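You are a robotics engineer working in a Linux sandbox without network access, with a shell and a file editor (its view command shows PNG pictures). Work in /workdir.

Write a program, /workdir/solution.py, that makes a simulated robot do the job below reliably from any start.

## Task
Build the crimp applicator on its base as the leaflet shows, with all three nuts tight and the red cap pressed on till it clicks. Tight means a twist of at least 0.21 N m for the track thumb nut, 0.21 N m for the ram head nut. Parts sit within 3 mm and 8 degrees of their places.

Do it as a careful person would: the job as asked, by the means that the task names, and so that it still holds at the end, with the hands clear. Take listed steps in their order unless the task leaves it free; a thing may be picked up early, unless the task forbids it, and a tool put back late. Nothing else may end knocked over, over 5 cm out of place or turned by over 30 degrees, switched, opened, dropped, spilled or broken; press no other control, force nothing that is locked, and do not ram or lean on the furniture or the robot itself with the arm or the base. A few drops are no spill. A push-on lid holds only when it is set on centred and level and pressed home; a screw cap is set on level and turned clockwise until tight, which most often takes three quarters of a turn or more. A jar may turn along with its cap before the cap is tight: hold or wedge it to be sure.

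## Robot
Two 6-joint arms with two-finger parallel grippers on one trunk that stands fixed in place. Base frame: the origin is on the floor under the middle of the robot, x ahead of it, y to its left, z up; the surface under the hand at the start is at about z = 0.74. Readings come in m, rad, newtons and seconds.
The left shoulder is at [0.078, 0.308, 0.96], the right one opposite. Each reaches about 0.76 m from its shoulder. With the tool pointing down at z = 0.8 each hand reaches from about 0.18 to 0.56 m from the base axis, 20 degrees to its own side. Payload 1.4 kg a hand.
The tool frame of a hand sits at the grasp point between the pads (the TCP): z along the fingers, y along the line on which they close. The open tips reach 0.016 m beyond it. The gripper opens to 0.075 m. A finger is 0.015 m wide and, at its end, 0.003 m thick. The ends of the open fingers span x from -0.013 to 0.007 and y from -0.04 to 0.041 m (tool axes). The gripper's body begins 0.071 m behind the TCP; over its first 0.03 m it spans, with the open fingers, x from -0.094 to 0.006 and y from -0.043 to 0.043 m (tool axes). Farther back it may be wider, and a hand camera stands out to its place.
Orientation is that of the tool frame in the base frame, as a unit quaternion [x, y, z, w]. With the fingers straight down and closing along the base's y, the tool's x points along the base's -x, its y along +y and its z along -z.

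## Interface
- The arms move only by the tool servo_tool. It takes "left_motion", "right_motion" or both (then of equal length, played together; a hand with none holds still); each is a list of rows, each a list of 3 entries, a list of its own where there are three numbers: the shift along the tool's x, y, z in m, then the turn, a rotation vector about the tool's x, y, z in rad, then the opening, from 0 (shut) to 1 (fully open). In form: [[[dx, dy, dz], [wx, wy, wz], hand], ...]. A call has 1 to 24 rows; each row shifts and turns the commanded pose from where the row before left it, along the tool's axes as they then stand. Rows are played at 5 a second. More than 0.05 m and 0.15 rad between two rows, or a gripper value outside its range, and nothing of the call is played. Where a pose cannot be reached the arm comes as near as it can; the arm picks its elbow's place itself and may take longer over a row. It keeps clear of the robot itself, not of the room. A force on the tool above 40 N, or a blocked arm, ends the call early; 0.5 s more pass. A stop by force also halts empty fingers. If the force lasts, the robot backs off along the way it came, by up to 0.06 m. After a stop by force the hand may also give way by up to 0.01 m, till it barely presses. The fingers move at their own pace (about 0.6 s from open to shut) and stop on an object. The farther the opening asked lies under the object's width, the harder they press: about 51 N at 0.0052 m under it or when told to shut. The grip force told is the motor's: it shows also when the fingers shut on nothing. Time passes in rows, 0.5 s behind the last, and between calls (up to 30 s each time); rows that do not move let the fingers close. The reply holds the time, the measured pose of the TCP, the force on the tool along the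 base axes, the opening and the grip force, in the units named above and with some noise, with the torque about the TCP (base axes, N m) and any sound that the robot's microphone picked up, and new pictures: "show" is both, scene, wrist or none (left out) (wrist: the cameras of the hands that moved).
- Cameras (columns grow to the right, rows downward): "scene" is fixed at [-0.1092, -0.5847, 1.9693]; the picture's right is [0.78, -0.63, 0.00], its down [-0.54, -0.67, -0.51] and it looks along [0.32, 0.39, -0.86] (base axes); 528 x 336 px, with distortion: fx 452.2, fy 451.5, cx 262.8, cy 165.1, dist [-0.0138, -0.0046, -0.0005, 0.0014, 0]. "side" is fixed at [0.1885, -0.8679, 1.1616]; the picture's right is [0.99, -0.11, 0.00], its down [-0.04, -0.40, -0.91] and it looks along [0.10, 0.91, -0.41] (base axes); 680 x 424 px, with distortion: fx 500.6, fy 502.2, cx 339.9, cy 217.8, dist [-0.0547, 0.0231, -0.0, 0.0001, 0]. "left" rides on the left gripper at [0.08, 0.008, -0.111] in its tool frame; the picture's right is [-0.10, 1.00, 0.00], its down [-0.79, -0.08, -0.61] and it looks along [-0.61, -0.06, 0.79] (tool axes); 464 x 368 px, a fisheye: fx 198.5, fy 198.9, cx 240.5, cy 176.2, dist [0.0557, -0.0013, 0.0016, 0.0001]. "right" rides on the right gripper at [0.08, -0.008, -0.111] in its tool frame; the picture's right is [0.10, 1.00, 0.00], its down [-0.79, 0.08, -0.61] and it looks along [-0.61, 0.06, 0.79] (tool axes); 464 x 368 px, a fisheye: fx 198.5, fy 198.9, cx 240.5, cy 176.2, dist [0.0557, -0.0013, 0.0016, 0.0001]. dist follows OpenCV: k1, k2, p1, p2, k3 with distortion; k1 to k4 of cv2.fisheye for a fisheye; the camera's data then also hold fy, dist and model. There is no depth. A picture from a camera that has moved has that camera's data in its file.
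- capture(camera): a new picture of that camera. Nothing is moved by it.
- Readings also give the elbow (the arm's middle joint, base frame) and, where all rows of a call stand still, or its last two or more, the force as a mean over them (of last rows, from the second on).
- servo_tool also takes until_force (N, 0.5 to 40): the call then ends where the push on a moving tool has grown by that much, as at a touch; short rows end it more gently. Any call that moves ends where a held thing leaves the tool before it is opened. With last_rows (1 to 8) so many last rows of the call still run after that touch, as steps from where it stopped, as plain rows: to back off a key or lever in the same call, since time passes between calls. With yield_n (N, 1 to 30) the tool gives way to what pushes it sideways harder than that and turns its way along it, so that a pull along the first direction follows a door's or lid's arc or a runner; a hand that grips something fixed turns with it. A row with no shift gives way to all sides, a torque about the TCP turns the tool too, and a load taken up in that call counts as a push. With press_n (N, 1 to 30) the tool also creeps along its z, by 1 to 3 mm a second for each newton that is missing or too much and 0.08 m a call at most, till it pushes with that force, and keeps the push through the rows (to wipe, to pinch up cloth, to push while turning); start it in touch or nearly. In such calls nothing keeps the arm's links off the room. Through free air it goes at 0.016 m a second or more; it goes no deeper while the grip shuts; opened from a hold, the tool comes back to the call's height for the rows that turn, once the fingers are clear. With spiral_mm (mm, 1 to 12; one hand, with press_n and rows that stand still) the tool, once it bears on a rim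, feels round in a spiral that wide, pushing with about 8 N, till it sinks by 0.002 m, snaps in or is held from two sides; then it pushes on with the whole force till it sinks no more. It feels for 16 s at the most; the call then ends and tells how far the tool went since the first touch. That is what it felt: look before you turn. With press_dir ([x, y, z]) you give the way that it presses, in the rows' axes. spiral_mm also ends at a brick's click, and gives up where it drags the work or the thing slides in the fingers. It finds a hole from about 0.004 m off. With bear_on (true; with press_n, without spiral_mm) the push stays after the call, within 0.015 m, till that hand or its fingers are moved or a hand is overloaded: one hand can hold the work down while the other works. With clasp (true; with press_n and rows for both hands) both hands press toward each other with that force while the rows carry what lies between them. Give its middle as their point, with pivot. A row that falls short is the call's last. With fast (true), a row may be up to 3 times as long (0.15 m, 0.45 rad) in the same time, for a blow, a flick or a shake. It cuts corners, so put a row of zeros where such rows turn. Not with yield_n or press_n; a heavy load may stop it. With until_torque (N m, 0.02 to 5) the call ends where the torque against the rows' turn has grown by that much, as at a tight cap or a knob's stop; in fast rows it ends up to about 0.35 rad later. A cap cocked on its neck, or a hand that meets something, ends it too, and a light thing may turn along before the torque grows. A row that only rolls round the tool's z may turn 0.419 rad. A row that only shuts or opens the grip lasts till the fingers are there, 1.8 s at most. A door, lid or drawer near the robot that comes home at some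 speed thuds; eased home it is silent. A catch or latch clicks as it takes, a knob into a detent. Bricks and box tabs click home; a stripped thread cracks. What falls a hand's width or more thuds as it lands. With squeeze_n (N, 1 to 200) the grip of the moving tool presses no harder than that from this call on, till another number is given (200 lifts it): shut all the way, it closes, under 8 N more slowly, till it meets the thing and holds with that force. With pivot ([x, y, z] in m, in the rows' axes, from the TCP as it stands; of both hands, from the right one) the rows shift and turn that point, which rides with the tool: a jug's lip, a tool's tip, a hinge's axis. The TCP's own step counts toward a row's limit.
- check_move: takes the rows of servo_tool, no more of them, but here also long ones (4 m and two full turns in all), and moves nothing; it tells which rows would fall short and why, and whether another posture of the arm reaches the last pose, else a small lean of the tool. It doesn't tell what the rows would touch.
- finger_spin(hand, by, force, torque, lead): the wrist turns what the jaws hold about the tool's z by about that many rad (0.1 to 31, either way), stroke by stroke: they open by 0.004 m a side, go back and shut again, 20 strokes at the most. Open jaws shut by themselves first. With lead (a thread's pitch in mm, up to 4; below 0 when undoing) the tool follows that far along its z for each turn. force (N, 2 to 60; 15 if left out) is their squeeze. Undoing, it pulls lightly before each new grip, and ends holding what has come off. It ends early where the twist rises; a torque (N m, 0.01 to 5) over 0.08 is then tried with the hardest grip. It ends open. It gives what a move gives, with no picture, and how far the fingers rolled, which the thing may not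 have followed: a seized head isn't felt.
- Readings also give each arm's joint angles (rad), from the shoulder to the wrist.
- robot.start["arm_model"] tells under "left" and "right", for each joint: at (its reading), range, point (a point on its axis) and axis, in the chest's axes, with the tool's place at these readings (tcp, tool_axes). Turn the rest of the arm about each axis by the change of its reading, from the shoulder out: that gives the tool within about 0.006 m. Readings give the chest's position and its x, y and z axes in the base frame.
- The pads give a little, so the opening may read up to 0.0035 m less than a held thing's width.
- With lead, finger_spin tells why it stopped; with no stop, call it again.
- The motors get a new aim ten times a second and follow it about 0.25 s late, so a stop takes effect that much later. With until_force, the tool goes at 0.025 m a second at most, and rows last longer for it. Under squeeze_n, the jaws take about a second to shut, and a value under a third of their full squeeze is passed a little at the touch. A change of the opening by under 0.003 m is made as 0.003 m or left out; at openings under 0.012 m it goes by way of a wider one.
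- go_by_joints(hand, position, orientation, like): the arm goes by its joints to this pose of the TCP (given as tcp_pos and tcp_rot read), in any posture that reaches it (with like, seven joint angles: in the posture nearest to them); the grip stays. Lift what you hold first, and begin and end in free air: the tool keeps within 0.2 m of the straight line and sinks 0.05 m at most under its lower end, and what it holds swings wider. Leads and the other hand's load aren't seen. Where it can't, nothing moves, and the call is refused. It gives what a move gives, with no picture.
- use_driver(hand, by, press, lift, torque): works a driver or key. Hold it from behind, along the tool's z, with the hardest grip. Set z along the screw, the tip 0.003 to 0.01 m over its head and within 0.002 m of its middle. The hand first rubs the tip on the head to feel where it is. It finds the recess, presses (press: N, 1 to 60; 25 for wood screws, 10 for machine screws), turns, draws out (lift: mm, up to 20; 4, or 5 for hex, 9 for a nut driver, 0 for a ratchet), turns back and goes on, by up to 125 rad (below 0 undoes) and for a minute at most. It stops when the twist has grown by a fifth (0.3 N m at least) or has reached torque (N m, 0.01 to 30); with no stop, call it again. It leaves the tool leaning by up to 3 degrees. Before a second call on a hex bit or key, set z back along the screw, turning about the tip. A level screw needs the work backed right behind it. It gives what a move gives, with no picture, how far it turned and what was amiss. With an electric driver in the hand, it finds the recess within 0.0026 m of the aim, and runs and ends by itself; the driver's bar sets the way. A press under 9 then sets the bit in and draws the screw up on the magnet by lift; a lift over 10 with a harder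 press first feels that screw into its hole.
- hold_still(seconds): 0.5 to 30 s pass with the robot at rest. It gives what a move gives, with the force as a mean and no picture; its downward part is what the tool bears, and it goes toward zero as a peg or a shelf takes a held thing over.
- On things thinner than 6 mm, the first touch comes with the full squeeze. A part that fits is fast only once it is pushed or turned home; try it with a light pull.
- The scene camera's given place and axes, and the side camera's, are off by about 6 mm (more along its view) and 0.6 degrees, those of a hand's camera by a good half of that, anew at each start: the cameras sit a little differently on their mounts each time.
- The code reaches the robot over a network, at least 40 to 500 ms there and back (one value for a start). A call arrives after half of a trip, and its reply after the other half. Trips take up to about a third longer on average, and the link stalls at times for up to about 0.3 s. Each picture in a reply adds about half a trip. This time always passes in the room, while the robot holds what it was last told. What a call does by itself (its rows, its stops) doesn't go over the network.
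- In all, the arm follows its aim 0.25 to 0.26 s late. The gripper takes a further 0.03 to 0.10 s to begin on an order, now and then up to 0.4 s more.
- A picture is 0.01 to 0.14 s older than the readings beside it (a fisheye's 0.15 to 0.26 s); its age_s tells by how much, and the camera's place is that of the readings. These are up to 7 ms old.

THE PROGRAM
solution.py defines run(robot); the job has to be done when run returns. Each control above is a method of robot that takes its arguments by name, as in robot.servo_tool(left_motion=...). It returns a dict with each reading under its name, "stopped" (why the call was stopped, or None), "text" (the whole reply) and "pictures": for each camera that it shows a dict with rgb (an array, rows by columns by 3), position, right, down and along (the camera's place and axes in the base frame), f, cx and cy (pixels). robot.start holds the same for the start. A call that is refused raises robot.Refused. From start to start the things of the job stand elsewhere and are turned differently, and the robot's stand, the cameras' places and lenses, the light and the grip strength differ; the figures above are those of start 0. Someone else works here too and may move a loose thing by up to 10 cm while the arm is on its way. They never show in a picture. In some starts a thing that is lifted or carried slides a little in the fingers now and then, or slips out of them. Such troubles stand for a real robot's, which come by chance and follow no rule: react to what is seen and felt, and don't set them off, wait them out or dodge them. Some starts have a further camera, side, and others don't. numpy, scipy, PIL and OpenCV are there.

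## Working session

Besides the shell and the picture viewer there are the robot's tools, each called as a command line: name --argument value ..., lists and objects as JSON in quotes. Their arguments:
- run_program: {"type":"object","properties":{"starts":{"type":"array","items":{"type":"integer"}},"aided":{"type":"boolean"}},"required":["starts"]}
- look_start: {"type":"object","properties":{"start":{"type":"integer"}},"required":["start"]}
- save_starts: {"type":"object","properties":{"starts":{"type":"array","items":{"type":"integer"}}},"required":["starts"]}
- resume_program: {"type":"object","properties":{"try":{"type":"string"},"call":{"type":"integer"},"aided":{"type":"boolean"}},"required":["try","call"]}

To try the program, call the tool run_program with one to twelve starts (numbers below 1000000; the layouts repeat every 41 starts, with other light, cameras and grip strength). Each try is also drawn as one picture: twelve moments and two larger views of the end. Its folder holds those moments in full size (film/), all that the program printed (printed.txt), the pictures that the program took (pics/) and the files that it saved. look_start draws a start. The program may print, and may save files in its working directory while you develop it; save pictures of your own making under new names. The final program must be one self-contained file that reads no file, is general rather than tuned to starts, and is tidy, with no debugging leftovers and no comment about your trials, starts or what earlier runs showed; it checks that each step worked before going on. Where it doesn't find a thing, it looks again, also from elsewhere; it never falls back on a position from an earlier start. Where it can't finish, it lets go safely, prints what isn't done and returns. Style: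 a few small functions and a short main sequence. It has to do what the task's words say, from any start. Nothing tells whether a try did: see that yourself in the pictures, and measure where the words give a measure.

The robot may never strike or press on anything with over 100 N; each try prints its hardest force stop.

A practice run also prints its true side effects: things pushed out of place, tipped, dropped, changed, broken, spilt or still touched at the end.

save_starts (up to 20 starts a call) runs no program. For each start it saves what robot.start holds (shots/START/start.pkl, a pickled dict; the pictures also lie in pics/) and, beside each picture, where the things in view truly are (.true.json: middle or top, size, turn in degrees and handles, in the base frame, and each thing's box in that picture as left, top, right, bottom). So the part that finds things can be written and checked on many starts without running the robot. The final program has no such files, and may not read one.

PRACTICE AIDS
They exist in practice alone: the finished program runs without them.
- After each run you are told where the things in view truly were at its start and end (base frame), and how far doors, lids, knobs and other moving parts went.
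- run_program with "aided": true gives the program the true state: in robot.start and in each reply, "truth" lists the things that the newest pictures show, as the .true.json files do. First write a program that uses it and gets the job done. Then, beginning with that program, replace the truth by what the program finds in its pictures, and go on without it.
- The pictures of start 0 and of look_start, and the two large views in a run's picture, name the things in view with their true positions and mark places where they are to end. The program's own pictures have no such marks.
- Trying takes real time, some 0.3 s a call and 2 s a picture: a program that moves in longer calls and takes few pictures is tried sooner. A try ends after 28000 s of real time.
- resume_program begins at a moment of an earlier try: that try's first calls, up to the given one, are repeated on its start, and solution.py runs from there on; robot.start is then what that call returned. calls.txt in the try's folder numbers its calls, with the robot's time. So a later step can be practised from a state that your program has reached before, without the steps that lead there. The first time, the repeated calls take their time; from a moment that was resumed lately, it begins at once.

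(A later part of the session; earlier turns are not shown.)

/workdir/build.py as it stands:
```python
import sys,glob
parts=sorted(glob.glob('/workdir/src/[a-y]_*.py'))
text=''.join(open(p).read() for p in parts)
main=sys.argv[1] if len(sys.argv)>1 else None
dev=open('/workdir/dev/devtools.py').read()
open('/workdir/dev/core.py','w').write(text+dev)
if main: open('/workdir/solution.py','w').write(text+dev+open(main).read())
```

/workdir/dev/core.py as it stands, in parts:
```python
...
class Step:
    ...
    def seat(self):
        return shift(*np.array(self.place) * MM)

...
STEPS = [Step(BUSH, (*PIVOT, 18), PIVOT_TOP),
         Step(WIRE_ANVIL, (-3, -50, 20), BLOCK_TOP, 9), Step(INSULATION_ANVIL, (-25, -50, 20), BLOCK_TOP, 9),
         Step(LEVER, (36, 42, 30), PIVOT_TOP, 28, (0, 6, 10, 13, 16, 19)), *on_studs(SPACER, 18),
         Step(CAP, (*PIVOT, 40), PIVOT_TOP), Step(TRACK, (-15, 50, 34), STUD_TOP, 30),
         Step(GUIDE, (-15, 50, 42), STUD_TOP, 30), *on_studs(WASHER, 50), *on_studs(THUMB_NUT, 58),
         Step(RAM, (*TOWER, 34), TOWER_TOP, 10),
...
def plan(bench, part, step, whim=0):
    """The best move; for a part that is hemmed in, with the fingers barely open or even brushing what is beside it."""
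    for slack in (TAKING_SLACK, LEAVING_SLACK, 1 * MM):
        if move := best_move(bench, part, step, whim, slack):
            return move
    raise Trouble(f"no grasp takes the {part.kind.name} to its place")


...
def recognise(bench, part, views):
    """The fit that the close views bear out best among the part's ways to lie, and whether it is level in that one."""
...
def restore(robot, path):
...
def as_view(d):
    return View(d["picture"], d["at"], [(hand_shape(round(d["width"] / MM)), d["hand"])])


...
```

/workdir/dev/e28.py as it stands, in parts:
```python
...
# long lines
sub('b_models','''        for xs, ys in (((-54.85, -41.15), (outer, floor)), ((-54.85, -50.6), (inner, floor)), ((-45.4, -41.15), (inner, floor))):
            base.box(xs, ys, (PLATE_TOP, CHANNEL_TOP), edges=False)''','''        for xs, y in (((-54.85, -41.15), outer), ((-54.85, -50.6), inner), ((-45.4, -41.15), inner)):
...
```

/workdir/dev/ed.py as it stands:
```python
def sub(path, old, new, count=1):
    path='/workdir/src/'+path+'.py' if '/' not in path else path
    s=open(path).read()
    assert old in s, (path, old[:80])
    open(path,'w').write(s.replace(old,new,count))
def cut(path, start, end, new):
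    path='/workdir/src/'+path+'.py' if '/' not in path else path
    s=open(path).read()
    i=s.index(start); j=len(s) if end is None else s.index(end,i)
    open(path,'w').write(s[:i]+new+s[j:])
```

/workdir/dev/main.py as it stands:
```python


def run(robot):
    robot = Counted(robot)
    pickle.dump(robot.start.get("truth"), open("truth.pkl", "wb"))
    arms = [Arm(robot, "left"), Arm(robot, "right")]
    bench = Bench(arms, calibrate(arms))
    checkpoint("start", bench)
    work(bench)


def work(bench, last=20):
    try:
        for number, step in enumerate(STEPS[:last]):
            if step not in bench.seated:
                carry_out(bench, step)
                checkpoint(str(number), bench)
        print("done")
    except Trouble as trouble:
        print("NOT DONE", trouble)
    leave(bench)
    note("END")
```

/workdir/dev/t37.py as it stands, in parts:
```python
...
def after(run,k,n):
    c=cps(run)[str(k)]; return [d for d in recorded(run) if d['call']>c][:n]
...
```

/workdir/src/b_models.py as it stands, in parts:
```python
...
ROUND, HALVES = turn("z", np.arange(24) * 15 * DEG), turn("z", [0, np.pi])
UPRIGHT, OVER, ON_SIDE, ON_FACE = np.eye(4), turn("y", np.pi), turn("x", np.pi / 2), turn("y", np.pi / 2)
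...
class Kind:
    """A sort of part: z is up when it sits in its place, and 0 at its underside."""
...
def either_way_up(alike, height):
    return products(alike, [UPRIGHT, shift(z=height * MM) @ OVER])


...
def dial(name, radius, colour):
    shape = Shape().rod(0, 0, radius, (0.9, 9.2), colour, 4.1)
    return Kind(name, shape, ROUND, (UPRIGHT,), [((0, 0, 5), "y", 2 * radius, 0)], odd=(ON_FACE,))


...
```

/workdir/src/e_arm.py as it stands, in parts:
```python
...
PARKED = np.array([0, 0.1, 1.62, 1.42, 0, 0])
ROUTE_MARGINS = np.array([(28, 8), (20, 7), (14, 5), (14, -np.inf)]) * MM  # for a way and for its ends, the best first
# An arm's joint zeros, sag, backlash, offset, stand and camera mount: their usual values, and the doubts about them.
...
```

```bash
cd /workdir && sed -i 's/\[(28, 8), (20, 7), (14, 5), (14, -np.inf)\]/[(28, 8), (14, 5), (14, -np.inf)]/' src/e_arm.py && python build.py dev/main.py && awk '/STEP 16 /{f=1} /CHECKPOINT 16/{exit} f{print}' runs/069_start254/log.txt | cut -c1-260; sed -n 125,250p src/i_planning.py; python dev/ends.py 069
```

```text
1443 STEP 16 wire dial attempt 0
1451   choices 23 [(1.26, 0.42, 0.79, 'f', 159), (1.26, 0.42, 0.79, 'f', 159), (1.26, 0.43, 0.79, 'f', 158), (1.03, 0.3, 0.56, 'f', 17)]
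1451   examined wire dial 0.42 like 0.79 241 moved 3.1 False 
1453 TROUBLE no grasp takes the wire dial to its place 
1453 STEP 16 wire dial attempt 1
1462   choices 19 [(1.41, 0.52, 0.81, 'f', 158), (1.41, 0.52, 0.81, 'f', 158), (1.4, 0.51, 0.81, 'f', 158), (1.38, 0.51, 0.83, 'f', 21)]
1462   examined wire dial 0.52 like 0.81 239 moved 1.2 False 
1463 TROUBLE no grasp takes the wire dial to its place 
1463 STEP 16 wire dial attempt 2
1473   choices 21 [(1.51, 0.56, 0.83, 'f', 22), (1.49, 0.56, 0.82, 'f', 22), (1.49, 0.56, 0.82, 'f', 22), (1.47, 0.56, 0.83, 'f', 22)]
1473   examined wire dial 0.56 like 0.83 241 moved 1.5 False 
1475 plan wire dial share 0.0 lean 0 3.7 [('left', 0, 1, -37.5, 0, [0.52, -0.08, 0.84], [0.0, 0.0, 1.0])]
1482   hover 0.49 like 0.73 122 [ 1.47  0.61  0.27 -0.84  0.38 -0.34]
1483    reach [ 0.36  1.34 -1.44 -0.16  0.22  0.06] [-1.6  3.8  1.5]
1484   shut [-0.35  0.7  -0.93 -0.03  0.12  0.11] width 39.2 of 41.7
1486   slid? 0.32/0.60 0.32/0.59 [ 0.53  0.33 -2.27  0.01  2.53 -0.05]
1486   held 0.32 like 0.60 89 [-0.66  0.23 -0.49  0.1   2.35 -0.09]
1488   lifted [-1.43  5.02 25.24  1.48  0.62 -0.02] [ 0.5  0.6 -2.5] w 39.2
1493   base 0.42 214 [0.39 0.12 1.18 0.13 0.07 0.09]
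1493   ram 0.46 121 [ 0.04 -0.1   0.25  0.   -0.44 -0.34]
1493   held 0.44 like 0.76 89 [ 0.14  0.09 -0.17 -0.33 -0.21  0.27]
1496   peck aim [-0.03 -0.04  0.  ] got [-1.37 -0.67 -0.29] h -0.8 F [-1.9  2.2  4.6]
1499   peck aim [ 0.47 -0.12  0.  ] got [ 1.08 -1.74 -0.2 ] h -0.3 F [-0.1 -0.2  4. ]
1503   peck aim [0.17 0.06 0.  ] got [ 0.47  0.22 -0.01] h -0.8 F [-3.1  2.5  4.9]
1506   peck aim [-1.15  0.47  0.  ] got [-4.55  2.01 -0.14] h -19.7 F [ 1.2 -0.8  0.2]
1510   lower [-2.87  1.88  0.06] h 0.1 F [-0.6 -0.1  6.4]
1513   base 0.42 282 [ 0.07  0.17  0.28  0.21 -0.07  0.26]
1513   ram 0.31 107 [ 0.01 -0.03  0.09 -0.32 -0.21  0.24]
1513   seat 95 [-0.13 -0.11  1.01  0.27 -1.33  0.01] like 0.56 [0.44 0.17 0.19 0.2  0.16 0.16 0.17 0.18 0.21 0.26 0.17 0.24 0.19 0.17]


def stopovers(bench, part):
    """The poses in which the part may be set down."""
    kind, things, stations = part.kind, bench.things(part), []
    for rest in kind.rests:
        level = abs(rest[2, 2]) > 0.9
        if kind.is_round and not level and part.at[2, 2] > 0.7:
            continue
        yaws = ROUND[:1] if kind.is_round and level else ROUND[:12] if level and kind.alike is HALVES else ROUND
        fine = above(0, kind, kind.resting(np.zeros(3), rest), TAKING_SLACK)
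        for spot, yaw in itertools.product(free_spots(bench, part), yaws):
            stations.append(Station(bench, kind, kind.resting(spot, yaw @ rest), things, TAKING_SLACK, 30 * MM, fine))
    return stations


@dataclass
class Move:
    """An arm takes a part by the hold and brings it to its seat with a spin, or else to a stopover."""
    arm: Arm
    hold: np.ndarray
    width: float
    slack: float
    spin: np.ndarray = None
    stopover: np.ndarray = None


def cheapest_chain(stations, own, direct):
    """The cheapest legs from the first station to the second, and their cost.

    A leg is (from, to, arm, grasp on taking, grasp on leaving). The two grasps differ where the part is let go
    of while it leans a little, to settle by itself.
    """
    least, slop = np.array([station.least for station in stations]), stations[0].kind.slop
    numbers, slops = np.arange(len(own)), np.arange(-slop, slop + 1)
    neighbours = numbers - numbers % len(TILTS) + (numbers + slops[:, None]) % len(TILTS)
    leavings = least[..., neighbours] + SLOP_COST * np.abs(slops)[:, None] + REGRASP_COST
    leavings[1] = np.where(slops[:, None] == 0, least[1][:, None], np.inf)
    to_go, legs, best_leavings = np.full(len(stations), np.inf), {}, leavings.min(2)
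    to_go[1] = 0
    for first in [False] * 3 * (len(stations) > 2) + [True]:
        arrivals = best_leavings + to_go[:, None, None]
        arrivals[:1 + (first and not direct)] = np.inf
        totals = least + arrivals.min(0) + own
        for start in np.flatnonzero((totals.min((1, 2)) < to_go - 1e-6) & ((np.arange(len(stations)) == 0) == first)):
            arm, grasp = divmod(totals[start].argmin(), len(own))
            end = arrivals[:, arm, grasp].argmin()
            legs[start] = start, end, arm, grasp, neighbours[leavings[end, arm, :, grasp].argmin(), grasp]
            to_go[start] = totals[start, arm, grasp]
    chain = [legs[0]] if 0 in legs else []
    while chain and chain[-1][1] != 1:
        chain.append(legs[chain[-1][1]])
    return chain, to_go[0]


def first_station(bench, part, things, slack=TAKING_SLACK):
    """The station where the part lies. One that leans too much for the fingers is taken as if it leaned less."""
    middle, twist, options = pose(part.centre), gap(levelled(bench, part.kind, part.at), part.at)[3:], []
    for share in (0,) if part.level else (0, 0.3, 0.6, 0.9):
        at = nudged(middle, share * np.r_[0, 0, 1.5 * MM, twist]) @ inverse(middle) @ part.at
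        station = Station(bench, part.kind, at, things, slack, bench.lift(part))
        options.append((station.best()[0] + 12 * share, share, station))
    return min(options, key=lambda option: option[0])[1:]


def checked_chain(bench, part, stations, own, direct):
    """The cheapest chain whose grasps have room; stopovers are added to the stations when they may pay."""
    while True:
        chain, cost = cheapest_chain(stations, own, direct)
        if any([stations[start].check(taking) | stations[end].check(leaving) for start, end, _, taking, leaving in chain]):
            continue
        if len(stations) > 2 or cost < REGRASP_COST + 3 or not (more := stopovers(bench, part)):
            return chain, cost
        stations += more


def best_move(bench, part, step, whim, slack):
    """The first move of the best way to get the part to its place, or None; the more whim, the likelier another way."""
    kind, things = part.kind, bench.things(part)
    _, widths, own = grasps(kind)
    own = own + whim * np.repeat(bench.dice.uniform(size=len(own) // 4), 4)
    part.at = kind.squared(part.at @ kind.alike[(part.at @ kind.alike)[:, 2, 2].round(3).argmax()])
    share, first = first_station(bench, part, things, slack)
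    if np.isinf(first.best()[0]):
        return None
    stations, seat, best = [first, None], raised(bench.base @ step.seat, 2 * MM), (np.inf, None)
    for angle, lean in zip(step.leans, step.leanings):
        if best[0] > angle * LEAN_COST + 3:
            stations[1] = Station(bench, kind, seat @ lean, things, LEAVING_SLACK, step.descent)
            chain, cost = checked_chain(bench, part, stations, own, not share)
            if cost + angle * LEAN_COST < best[0]:
                note("plan", kind.name, "share %.1f lean %d" % (share, angle), "%.1f" % cost, [(bench.arms[a].side, g // 192, g // 48 % 4, (g % 48 * 7.5 + 180) % 360 - 180, h - g, stations[e].at[:3, 3].round(2).tolist(), stations[e].at[2, :3].round(1).tolist()) for _, e, a, g, h in np.array(chain).tolist()])
                _, end, arm, taking, leaving = chain[0]
                hold = inverse(part.at) @ first.hand(arm, taking)
                move = Move(bench.arms[arm], hold, widths[taking], max(slack, LEAVING_SLACK))
                there = stations[end].hand(arm, leaving) @ inverse(hold)
                if end == 1:
                    move.spin = inverse(seat) @ there
                else:
                    move.stopover = raised(there, kind.lowest(stations[end].at) - kind.lowest(there))
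                best = cost + angle * LEAN_COST, move
    return best[1]


def plan(bench, part, step, whim=0):
    """The best move; for a part that is hemmed in, with the fingers barely open or even brushing what is beside it."""
    for slack in (TAKING_SLACK, LEAVING_SLACK, 1 * MM):
        if move := best_move(bench, part, step, whim, slack):
            return move
    raise Trouble(f"no grasp takes the {part.kind.name} to its place")


def handiest(bench, arm, poses, slack, lift):
    """The number of the pose to which the arm can best bring the part as it holds it, or None."""
    hands = poses @ inverse(arm.load.in_hand)
    costs = posture_costs(arm, hands, lift)
    costs[carry(hands, hand_with_camera(round((arm.width + slack) / MM)).vertices)[..., 2].min(1) < TABLE_Z - MM] = np.inf
    some = np.argsort(costs)[:min(np.isfinite(costs).sum(), 60)]
    costs = costs[some] + squeeze_costs(hands[some], arm.width + slack, bench.floor()[:1], bench.things(), lift)
    return some[costs.argmin()] if np.isfinite(costs).any() else None
```

```bash
cd /workdir/dev && cat > e41.py <<'E'
from ed import *
sub('b_models', '''    return Kind(name, shape, ROUND, (UPRIGHT,), [((0, 0, 5), "y", 2 * radius, 0)], odd=(ON_FACE,))''',
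 '''    return Kind(name, shape, either_way_up(ROUND, 10.1), (UPRIGHT,), [((0, 0, 5), "y", 2 * radius, 0)], odd=(ON_FACE,))''')
E
sed -n 120,230p ../src/b_models.py; grep -n "alike" ../src/*.py | cut -c1-190
```

```text
def nut(name, colour, capped):
    rim = 15.3 if capped else 14.7
    shape = Shape().rod(0, 0, 8.6, (0.4, 6.3), colour).rod(0, 0, 14, (6.3, rim), colour).circle(0, 0, 4.2, 0.4)
    if capped:
        cap = [(r * np.cos(a), r * np.sin(a), z) for a in np.arange(12) * np.pi / 6 for r, z in ((14, rim), (12, 18.8))]
        shape.solid(cap, colour, False).circle(0, 0, 12, 18.8)
    else:
        shape.circle(0, 0, 4.2, rim)
    return Kind(name, shape, ROUND, (UPRIGHT, OVER, ON_FACE), [((0, 0, 10.5), "y", 27.5, 0)], odd=(turn("y", 47.5 * DEG),))


def bar(name, xs, ys, height, colour, holes, alike, weight=0.0):
    shape = Shape().box(xs, ys, (0.15, height - 0.15), colour)
    for (y, radius), z in itertools.product(holes, (0.15, height - 0.15)):
        shape.circle(0, y, radius, z)
    pinches = [((sum(xs) / 2, sum(ys) / 2 + y, height / 2), "x", xs[1] - xs[0], abs(y) / 30) for y in (0, -12, 12)]
    return Kind(name, shape, alike, (UPRIGHT,), pinches, weight=weight)


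def anvil(name, colour):
    profile = ((-9, 0.9), (9, 0.9), (-9, 20.7), (9, 20.7), (-1.6, 25.8), (1.6, 25.8))
    shape = Shape().solid([(x, y, z) for x in (-4, 4) for y, z in profile], colour)
    pinches = [((0, 0, 19), "x", 8, 0), ((0, 0, 17), "y", 18, 0.3)]
    return Kind(name, shape, HALVES, (UPRIGHT, ON_FACE, ON_SIDE), pinches, slop=1)


def crimper(name, colour):
    shape = Shape().box((-4.9, 4.9), (-12.9, 12.9), (44.2, 57.8), colour).box((-3.1, 3.1), (-8, 8), (0.5, 44.2), colour)
    pinches = [((0, 0, 51), "x", 10, 0), ((0, 0, 51), "y", 26, 0)]
    return Kind(name, shape, HALVES, (ON_FACE,), pinches, lift=52, weight=0.5, odd=(UPRIGHT,))


def ram():
    shape = Shape().box((-10, 10), (-10, 10), (1.5, 58), "silver").box((-66, 12), (-13.9, 13.9), (58.2, 67.8), "silver")
    shape.rod(0, 0, 3.7, (67.8, 99), "silver")
    for x, z in itertools.product((-35, -57), (58.2, 67.8)):
        shape.slot(x, 0, 7, 17, z)
    pinches = [((-12, 0, 63), "y", 28, 0), ((-28, 0, 63), "y", 28, 0.5), ((0, 0, 80), "x", 7.5, 3), ((0, 0, 36), "x", 20, 1)]
    rests = (*turn("x", [86 * DEG, -86 * DEG]), turn("y", -45.3 * DEG))
    return Kind("ram", shape, UPRIGHT[None], rests, pinches, lift=55, weight=3.4, slop=0)


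def guard():
    shape = Shape().box((-2.5, 2.5), (-35.9, 35.9), (58.2, 69.9), "gold").box((-2.1, 2.1), (-35.8, 35.8), (0, 58.2))
    pinches = [((0, y, 63), "x", 5, abs(y) / 30) for y in (0, -12, 12)] + [((-1.6, 0, 52), "y", 71.8, 6)]
    return Kind("guard", shape, HALVES, (ON_FACE,), pinches, lift=35, odd=(UPRIGHT,))


BUSH, WASHER = ring("pivot bush", 12.3, 12, "gold"), ring("drag washer", 10.9, 8, "orange")
SPACER = ring("track spacer", 9.9, 16, "silver")
WIRE_ANVIL, INSULATION_ANVIL = anvil("wire anvil", "gold"), anvil("insulation anvil", "silver")
WIRE_CRIMPER, INSULATION_CRIMPER = crimper("wire crimper", "gold"), crimper("insulation crimper", "silver")
WIRE_DIAL, INSULATION_DIAL = dial("wire dial", 20.85, "black"), dial("insulation dial", 16.4, "orange")
THUMB_NUT, HEAD_NUT = nut("thumb nut", "black", False), nut("head nut", "silver", True)
LEVER = bar("feed lever", (-10, 10), (-38.2, 40.2), 10, "orange", ((28.2, 4.4), (-28.2, 3.36)), either_way_up(UPRIGHT, 10))
TRACK = bar("feed track", (-20, 22), (-72, 50.3), 10, "silver", ((30, 4.3), (-30, 4.3)), UPRIGHT[None], 1.0)
GUIDE = bar("strip guide", (-12, 12), (-46, 46), 8, "black", ((30, 4.4), (-30, 4.4)), either_way_up(HALVES, 8))
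CAP = Kind("red cap", Shape().rod(0, 0, 8.9, (0.3, 12.8), "red").circle(0, 0, 3.9, 0.3), ROUND, (UPRIGHT, ON_FACE),
           [((0, 0, 7), "y", 18, 0)], odd=(OVER,))
RAM, GUARD = ram(), guard()
NUTS = (THUMB_NUT, HEAD_NUT)
LEFT_KINDS = (BUSH, LEVER, SPACER, CAP, TRACK, GUIDE, WASHER, THUMB_NUT)
# Where parts stand in their holders on the right board.
HOMES = {kind: shift(*np.array(place) * MM) for kind, place in (
    (RAM, (78, 87.5, 9.8)), (GUARD, (-37.5, -63, 10)),
    (WIRE_CRIMPER, (92, -2.5, 9.9)), (INSULATION_CRIMPER, (92, -72.5, 9.9)),
    (WIRE_ANVIL, (20, -2.5, 10)), (INSULATION_ANVIL, (20, -72.5, 10)))}


HOVER = 14


@dataclass(eq=False)
class Step:
    """A line of the leaflet: the part, its place on the base, and its underside's height on meeting pin or slot."""
    kind: Kind
    place: tuple
    entry: float
    span: float = 0      # how far from its middle it meets them
    leans: tuple = (0,)  # the angles at which it goes on, for a hand that can't hold it level there

    @property
    def seat(self):
        return shift(*np.array(self.place) * MM)

    @property
    def leanings(self):
        return turn("y", -np.array(self.leans) * DEG)

    @property
    def descent(self):
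        return (self.entry + HOVER - self.place[2]) * MM


def on_studs(kind, height):
    return [Step(kind, (*stud, height), STUD_TOP) for stud in STUDS]


STEPS = [Step(BUSH, (*PIVOT, 18), PIVOT_TOP),
         Step(WIRE_ANVIL, (-3, -50, 20), BLOCK_TOP, 9), Step(INSULATION_ANVIL, (-25, -50, 20), BLOCK_TOP, 9),
         Step(LEVER, (36, 42, 30), PIVOT_TOP, 28, (0, 6, 10, 13, 16, 19)), *on_studs(SPACER, 18),
         Step(CAP, (*PIVOT, 40), PIVOT_TOP), Step(TRACK, (-15, 50, 34), STUD_TOP, 30),
         Step(GUIDE, (-15, 50, 42), STUD_TOP, 30), *on_studs(WASHER, 50), *on_studs(THUMB_NUT, 58),
         Step(RAM, (*TOWER, 34), TOWER_TOP, 10),
         Step(WIRE_CRIMPER, (-3, -50, 58), RAM_TOP, 8), Step(INSULATION_CRIMPER, (-25, -50, 58), RAM_TOP, 8),
         Step(WIRE_DIAL, (*TOWER, 102), RAM_STUD_TOP), Step(INSULATION_DIAL, (*TOWER, 112), RAM_STUD_TOP),
         Step(GUARD, (-48, -50, 18), CHANNEL_TOP, 36), Step(HEAD_NUT, (*TOWER, 122), RAM_STUD_TOP)]
RAM_STEP = next(step for step in STEPS if step.kind is RAM)
../src/b_models.py:62:    alike: np.ndarray  # the poses in which it looks and works as it does unturned
../src/b_models.py:72:        return len(self.alike) >= len(ROUND)
../src/b_models.py:106:def either_way_up(alike, height):
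../src/b_models.py:107:    return products(alike, [UPRIGHT, shift(z=height * MM) @ OVER])
../src/b_models.py:131:def bar(name, xs, ys, height, colour, holes, alike, weight=0.0):
../src/b_models.py:136:    return Kind(name, shape, alike, (UPRIGHT,), pinches, weight=weight)
../src/i_planning.py:18:        sides = [0] if len(kind.alike) > 1 and kind is not LEVER else [0, np.pi]
../src/i_planning.py:60:    hands = at @ kind.alike @ holds[:, None]
../src/i_planning.py:75:        self.hands = at @ kind.alike[self.rows[:, 1]] @ grasps(kind)[0][self.rows[:, 0]]
../src/i_planning.py:81:        self.costs = np.full((2, len(self.checked), len(self.kind.alike)), np.inf, np.float32)
../src/i_planning.py:106:        return self.at @ self.kind.alike[self.costs[arm, grasp].argmin()] @ grasps(self.kind)[0][grasp]
../src/i_planning.py:134:        yaws = ROUND[:1] if kind.is_round and level else ROUND[:12] if level and kind.alike is HALVES else ROUND
../src/i_planning.py:206:    part.at = kind.squared(part.at @ kind.alike[(part.at @ kind.alike)[:, 2, 2].round(3).argmax()])
../src/j_looking.py:115:    ups = products(kind.ways, kind.alike)[:, 2, :3] @ at[:3, :3].T
../src/l_handling.py:134:    poses = products(pose(free_spots(bench, part)), ROUND, rests, part.kind.alike[::2])
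../src/p_job.py:16:        off_seat = np.abs(gap(part.at @ part.kind.alike, bench.base @ step.seat) / spread(2.5, 8)).max(-1).min()
../src/p_job.py:51:        for spins in step.leanings[:, None] @ step.kind.alike:
```

View /workdir/v/ends_069_0.png

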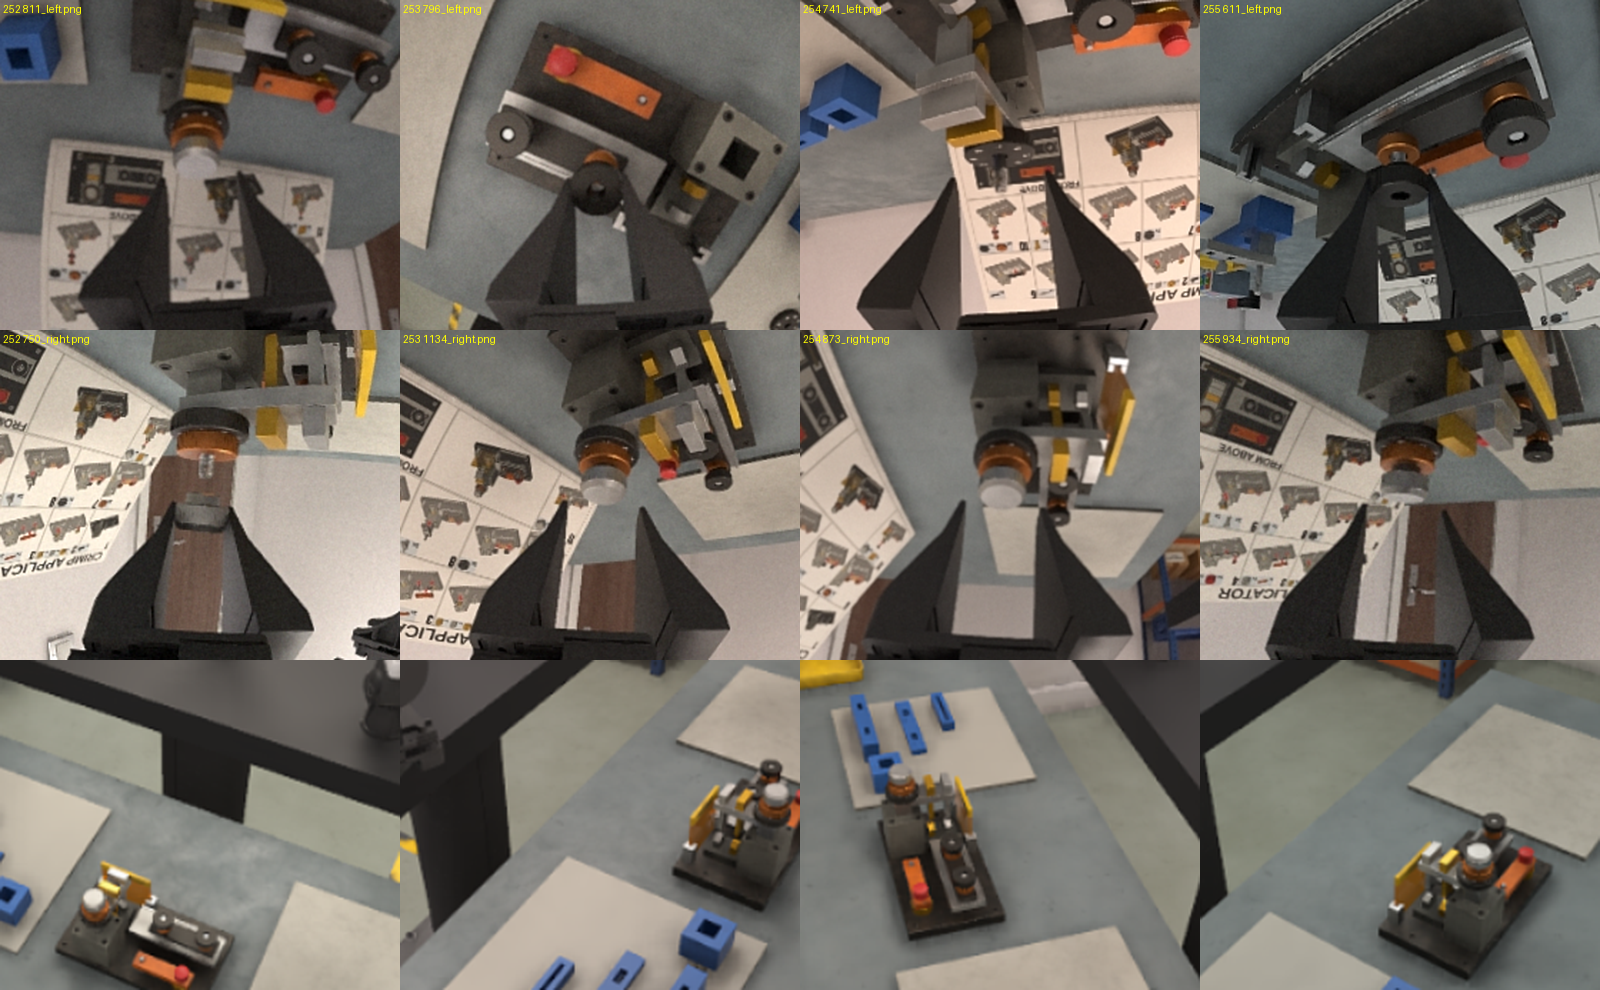

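View /workdir/v/ends_069_1.png

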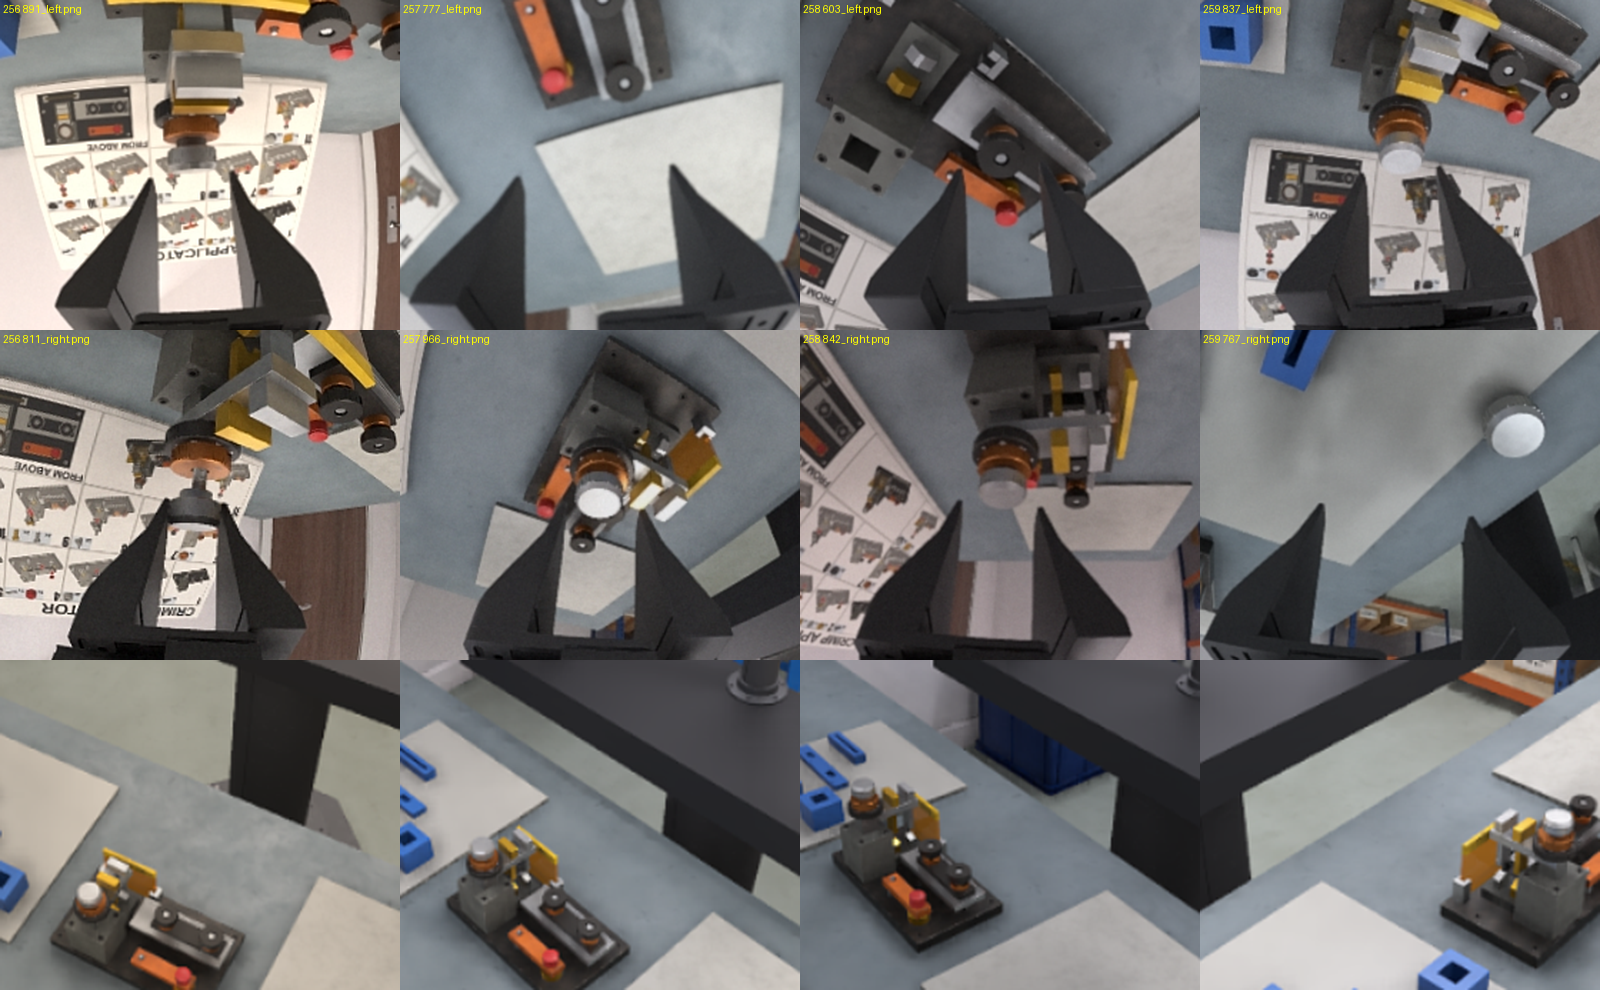

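```bash
cd /workdir/dev && python e41.py && cd .. && python build.py dev/main.py && cd dev && cat > t99.py <<'E'
from t37 import *
run='069_start254'; bench=restore(Rb,f'/workdir/runs/{run}/cp_15.pkl'); step=STEPS[16]
part=[p for p in bench.loose if p.kind is step.kind][0]
views=[as_view(d) for d in after(run,15,2)]
f,level=recognise(bench,part,views); part.at,part.level=f.at,level
t=time.time(); m=plan(bench,part,step); print(time.time()-t, part.at[2,2], m.spin[2,2], (part.at@m.hold)[:3,2])
run='069_start255'; bench=restore(Rb,f'/workdir/runs/{run}/cp_15.pkl')
part=[p for p in bench.loose if p.kind is step.kind][0]
views=[as_view(d) for d in after(run,15,2)]
f,level=recognise(bench,part,views); part.at,part.level=f.at,level
t=time.time(); m=plan(bench,part,step); print(time.time()-t, part.at[2,2], m.spin[2,2], (part.at@m.hold)[:3,2], (bench.base@step.seat@m.spin@m.hold)[:3,2])
E
OMP_NUM_THREADS=1 python t99.py; cat ../src/n_screwing.py; grep -B25 -A12 "not between the fingers" ../runs/069_start261/log.txt | cut -c1-170
```

```text
   1   choices 20 [(1.26, 0.42, 0.79, 'f', 159), (1.26, 0.42, 0.79, 'f', 159), (1.26, 0.43, 0.79, 'f', 158), (1.03, 0.3, 0.56, 'f', 17)]
   4 plan wire dial share 0.0 lean 0 3.6 [('right', 0, 1, -15.0, 0, [0.52, -0.08, 0.84], [0.0, 0.0, 1.0])]
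2.856720447540283 0.9344036409949187 1.0 [ 0.29  0.24 -0.93]
   6   choices 12 [(1.83, 0.64, 0.87, 'L', 0), (1.83, 0.64, 0.87, 'L', 0), (1.83, 0.64, 0.86, 'L', 0), (1.79, 0.64, 0.87, 'L', 0)]
   7 plan wire dial share 0.0 lean 0 5.3 [('right', 0, 3, -37.5, 0, [0.62, -0.08, 0.84], [0.0, 0.0, 1.0])]
1.5875582695007324 0.9999960919209439 1.0 [ 0.41  0.44 -0.79] [ 0.61 -0.   -0.79]


# ---------------------------------------------------------------- screwing a nut down

SNUG, TIGHT = 0.18, 0.36
THREAD_TURNS, PITCH = 6.2, 1 * MM
STROKE_SLACK = 11 * MM
STROKE_PACE = np.array([0.05, 0.08, 0.12, 0.15, 0.15, 0.4])


def stroke_rows(joints):
    """How many rows it takes from each posture to the next, for the hand to stay on its arc."""
    return np.abs(np.diff(joints, axis=0) / STROKE_PACE).max(1)


def best_stroke(bench, step, whim):
    """The arm, the hold and the two ends of the stroke that turns the seated nut fastest, well within reach."""
    seat = bench.base @ step.seat
    station = Station(bench, step.kind, seat, bench.things(step), STROKE_SLACK, 10 * MM)
    holds, _, own = grasps(step.kind)
    choices, best = np.flatnonzero(np.arange(len(own)) // len(TILTS) == 1), (np.inf,)
    for side, grasp in itertools.product((0, 1), choices):
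        station.check(grasp)
        fancy = whim * bench.dice.uniform()
        joints = np.tile(bench.arms[side].joints_for(raised(seat, 3 * MM) @ ROUND @ holds[grasp]), (2, 1))
        costs, rows = np.tile(station.costs[side, grasp], 2), stroke_rows(joints)
        costs[~((joints[:, 2] > 0.7) & (np.abs(joints[:, 3:5]).max(1) < 1.38))] = np.inf
        for first, count in itertools.product(np.flatnonzero(np.isfinite(costs[:len(ROUND)])), range(1, 14)):
            cost = 3 * (12 + 2 * rows[first:first + count].sum()) / count + costs[first:first + count + 1].max() / 2 + fancy
            if cost < best[0]:
                best = cost, bench.arms[side], holds[grasp], first * 15 * DEG, (first + count) * 15 * DEG
    if len(best) == 1:
        raise Trouble(f"no hand can turn the {step.kind.name}")
    return best[1:]


class Screwing:
    """A hand at a nut that sits on its thread. Angles are those of the hand about the thread."""

    def __init__(self, bench, step, attempt):
        self.bench, self.step, self.width = bench, step, grasps(step.kind)[1][0]
        self.arm, self.hold, self.low, self.high = best_stroke(bench, step, min(attempt, 5))
        note("screw", self.arm.side, self.low / DEG, self.high / DEG, "tilt", np.arccos(-self.hold[2, 2]) / DEG)
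        self.seat, self.stops = bench.base @ step.seat, 0

    @property
    def angle(self):
        middle = (self.low + self.high) / 2
        return middle + heading(inverse(self.seat @ turn("z", middle)) @ self.arm.hand @ inverse(self.hold))

    def hands(self, angles):
        return raised(self.seat, 0.6 * PITCH * max(THREAD_TURNS - 1 - self.bench.turns, 0)) @ turn("z", angles) @ self.hold

    def arc(self, start, end, pace, force=0.0):
        """The motor aims that take the hand from one angle to the other while it bears down with the force."""
        arm, angles = self.arm, np.linspace(start, end, 30)
        rows = np.r_[0, np.cumsum(np.maximum(stroke_rows(arm.joints_for(self.hands(angles))), abs(end - start) / 29 / pace))]
        path = arm.joints_for(self.hands(np.interp(np.linspace(0, rows[-1], int(rows[-1]) + 2), rows, angles)))
        push = [arm.strain(joints, -force * UP) for joints in path[1:]]
        return path[1:] + arm.droop + FRICTION * np.sign(np.diff(path, axis=0)) + push

    def regrip(self):
        """Opens the fingers, goes back to the stroke's beginning and shuts them."""
        arm, wide = self.arm, (self.width + STROKE_SLACK) / OPENING
        for _ in range(3):
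            back = self.arc(self.angle, self.high, 0.4)
            aims = [backward(arm.sign, arm.aim), *back, back[-1], back[-1]]
            played = arm.send(aims, [wide] * (len(aims) - 1) + [0], rest=0, fast=True)
            if played or arm.stop:
                break
        arm.read(arm.reply)
        if not played or abs(arm.width - self.width) > 4 * MM:
            raise Trouble(f"the {self.step.kind.name} is not between the fingers")

    def stroke(self):
        """Turns the nut: fast till it is snug, then slowly. Counts how often in a row the twist has stopped the hand."""
        arm = self.arm
        if self.stops:
            arm.send(self.arc(self.high, max(self.low, self.high - 1.2), 0.06, 2), rest=0, until_torque=TIGHT)
        else:
            arm.send(self.arc(self.high, self.low, 0.4, 2), rest=0, fast=True, until_torque=SNUG)
        arm.read(arm.reply)
        self.bench.turns += (self.high - self.angle) / (2 * np.pi)
        self.stops = self.stops + 1 if arm.stop else 0
        note("   stroke %.0f total %.2f" % ((self.high - self.angle) / DEG, self.bench.turns), self.stops, (inverse(self.hands(0) @ inverse(self.hold)) @ arm.hand @ inverse(self.hold))[:3, 3] / MM, "w %.1f" % (arm.width / MM), arm.force, arm.reply[arm.side + "_ft_torque"])
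        if arm.stop and "torque" not in arm.stop:
            raise Trouble(f"the hand is stopped in turning the {self.step.kind.name}")

    def run(self):
        """Screws the nut down till it withstands the twist for tight again and again. Returns the arm that did it."""
        arm, bench, wide = self.arm, self.bench, self.width + STROKE_SLACK
        view = stand_off(bench, arm, self.hands(self.high), wide)
        self.seat = stud_base(bench, self.step, view) @ self.step.seat
        show(view, self.step.kind.shape, self.seat)
        try:
            arm.glide(self.hands(self.high), pace=6 * MM, grip=wide / OPENING)
            for _ in range(int((THREAD_TURNS + 2) * 2 * np.pi / (self.high - self.low)) + 8):
                self.regrip()
                self.stroke()
                if self.stops >= (3 if bench.turns > THREAD_TURNS - 1.5 else 7):
                    return arm
        finally:
            withdraw(arm, wide)
        raise Trouble(f"the {self.step.kind.name} does not come tight")
1120    stroke 75 total 0.62 0 [ 2.35 -3.76  5.45] w 25.6 [ 1.2 -0.4  4.2] [0.0, 0.16, 0.07]
1124    stroke 75 total 0.83 0 [ 2.14 -4.76  4.7 ] w 25.6 [-4.7 -0.1  1.5] [-0.14, 0.06, 0.08]
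1130    stroke 75 total 1.04 0 [ 0.76 -2.97  0.83] w 25.6 [-5.   1.8  0.9] [-0.19, 0.03, 0.03]
1135    stroke 75 total 1.25 0 [ 2.33 -4.55  2.89] w 25.6 [-5.8  1.9  2.5] [-0.09, -0.03, 0.09]
1140    stroke 75 total 1.45 0 [ 2.3  -4.35  5.13] w 25.6 [ 0.  -0.8  2.8] [-0.15, 0.2, 0.06]
1144    stroke 75 total 1.66 0 [ 2.47 -4.69  3.87] w 25.6 [-5.2  1.3  1.8] [-0.11, 0.04, 0.08]
1148    stroke 75 total 1.87 0 [ 2.23 -5.26  2.78] w 25.6 [-5.2  1.8  1.5] [-0.2, 0.04, 0.04]
1153    stroke 75 total 2.08 0 [ 2.22 -4.36  3.33] w 25.6 [-4.   0.8  2.4] [-0.16, 0.24, 0.05]
1158    stroke 75 total 2.28 0 [ 2.25 -4.77  2.93] w 25.9 [ 3.3 -0.5  5.8] [-0.19, 0.31, 0.04]
1163    stroke 75 total 2.49 0 [ 1.97 -3.4   3.16] w 26.2 [-0.1  1.   1.6] [-0.08, 0.04, 0.05]
1167    stroke 75 total 2.70 0 [ 3.13 -5.55  4.33] w 25.6 [-5.   0.8  1.8] [-0.1, -0.07, 0.06]
1171    stroke 75 total 2.91 0 [ 2.59 -4.68  3.34] w 25.9 [-4.6  1.7  2.4] [-0.06, 0.1, 0.02]
1175    stroke 75 total 3.12 0 [ 2.9  -5.77  3.63] w 25.9 [-5.   0.3  2. ] [-0.08, 0.01, 0.06]
1180    stroke 75 total 3.32 0 [ 2.65 -5.91  3.05] w 25.9 [-5.7  0.3  3. ] [-0.12, 0.08, 0.04]
1185    stroke 75 total 3.53 0 [ 3.06 -5.95  3.52] w 25.6 [ 1.5 -1.3  2.7] [-0.14, 0.19, 0.04]
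1188    stroke 75 total 3.74 0 [ 2.72 -5.59  2.56] w 25.6 [-5.6  1.4  2.7] [-0.11, 0.08, 0.07]
1193    stroke 75 total 3.95 0 [ 2.18 -4.04  1.15] w 26.6 [-0.1 -0.5  2.8] [0.03, 0.07, 0.07]
1198    stroke 75 total 4.16 0 [ 2.67 -5.49  2.8 ] w 25.9 [-6.2  0.8  3.8] [-0.04, -0.03, 0.05]
1203    stroke 75 total 4.36 0 [ 3.04 -5.91  3.22] w 25.9 [-3.2  0.1  1.6] [-0.08, 0.13, 0.06]
1207    stroke 75 total 4.57 0 [ 2.92 -5.58  3.48] w 25.9 [-6.5  1.1  2.1] [-0.07, -0.07, 0.07]
1213    stroke 75 total 4.78 0 [ 3.2  -6.25  1.72] w 25.9 [-5.3  1.3  1.7] [-0.08, -0.06, 0.03]
1218    stroke 75 total 4.99 0 [ 3.07 -5.86  2.52] w 25.9 [-3.5 -0.1  2.1] [0.02, -0.01, 0.05]
1223    stroke 75 total 5.20 0 [ 3.27 -6.07  1.55] w 25.9 [-5.4  0.6  1.9] [0.02, -0.1, 0.08]
1228    stroke 75 total 5.41 0 [ 3.29 -6.01  1.85] w 25.9 [-5.3  1.2  2.3] [-0.02, -0.04, 0.08]
1233    stroke 75 total 5.61 0 [ 3.31 -6.09  2.27] w 25.9 [ 1.1 -1.2  2.4] [-0.08, 0.14, 0.05]
1237 TROUBLE the thumb nut is not between the fingers 
1237 STEP 11 thumb nut attempt 1
1241 search 0.4249667930830511 0.5394017325971007 457 [0.59 0.02 0.74]
1243   base 0.43 442 [ 0.87 -0.29 -1.2  -0.21 -0.03  0.07]
1243   seat 79 [-0.01  0.14  0.12 -1.12 -0.14 -0.  ] like 0.59 [0.46 0.23 0.31 0.33 0.29 0.15]
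1243 screw left 300.0 375.0 tilt 22.499999999999986
1245   base 0.5 502 [ 0.16  0.36 -0.31  0.21 -0.37  0.12]
1251    stroke 75 total 5.82 0 [-1.26  0.93 -7.65] w 26.9 [-3.9  1.8  0.7] [-0.15, 0.06, 0.07]
1256    stroke 75 total 6.03 0 [ 1.26 -2.82  4.23] w 26.6 [-6.9  1.7  3.1] [-0.06, -0.12, 0.06]
1261 stopped: stopped in row 4 (left hand): the torque grew by the amount asked; the commanded pose is now the measured one []
1262    stroke 57 total 6.19 1 [ 3.15 -2.85  4.4 ] w 26.6 [-0.1 -0.3  0.6] [0.0, 0.07, -0.03]
1267 stopped: stopped in row 4 (left hand): the torque grew by the amount asked; the commanded pose is now the measured one []
1268    stroke 7 total 6.21 2 [2.66 0.66 2.89] w 25.6 [-2.   1.2 -0.4] [-0.08, -0.02, 0.01]
```

```bash
cd /workdir && cp -r src src_bak_070
```

```text
(no output)
```

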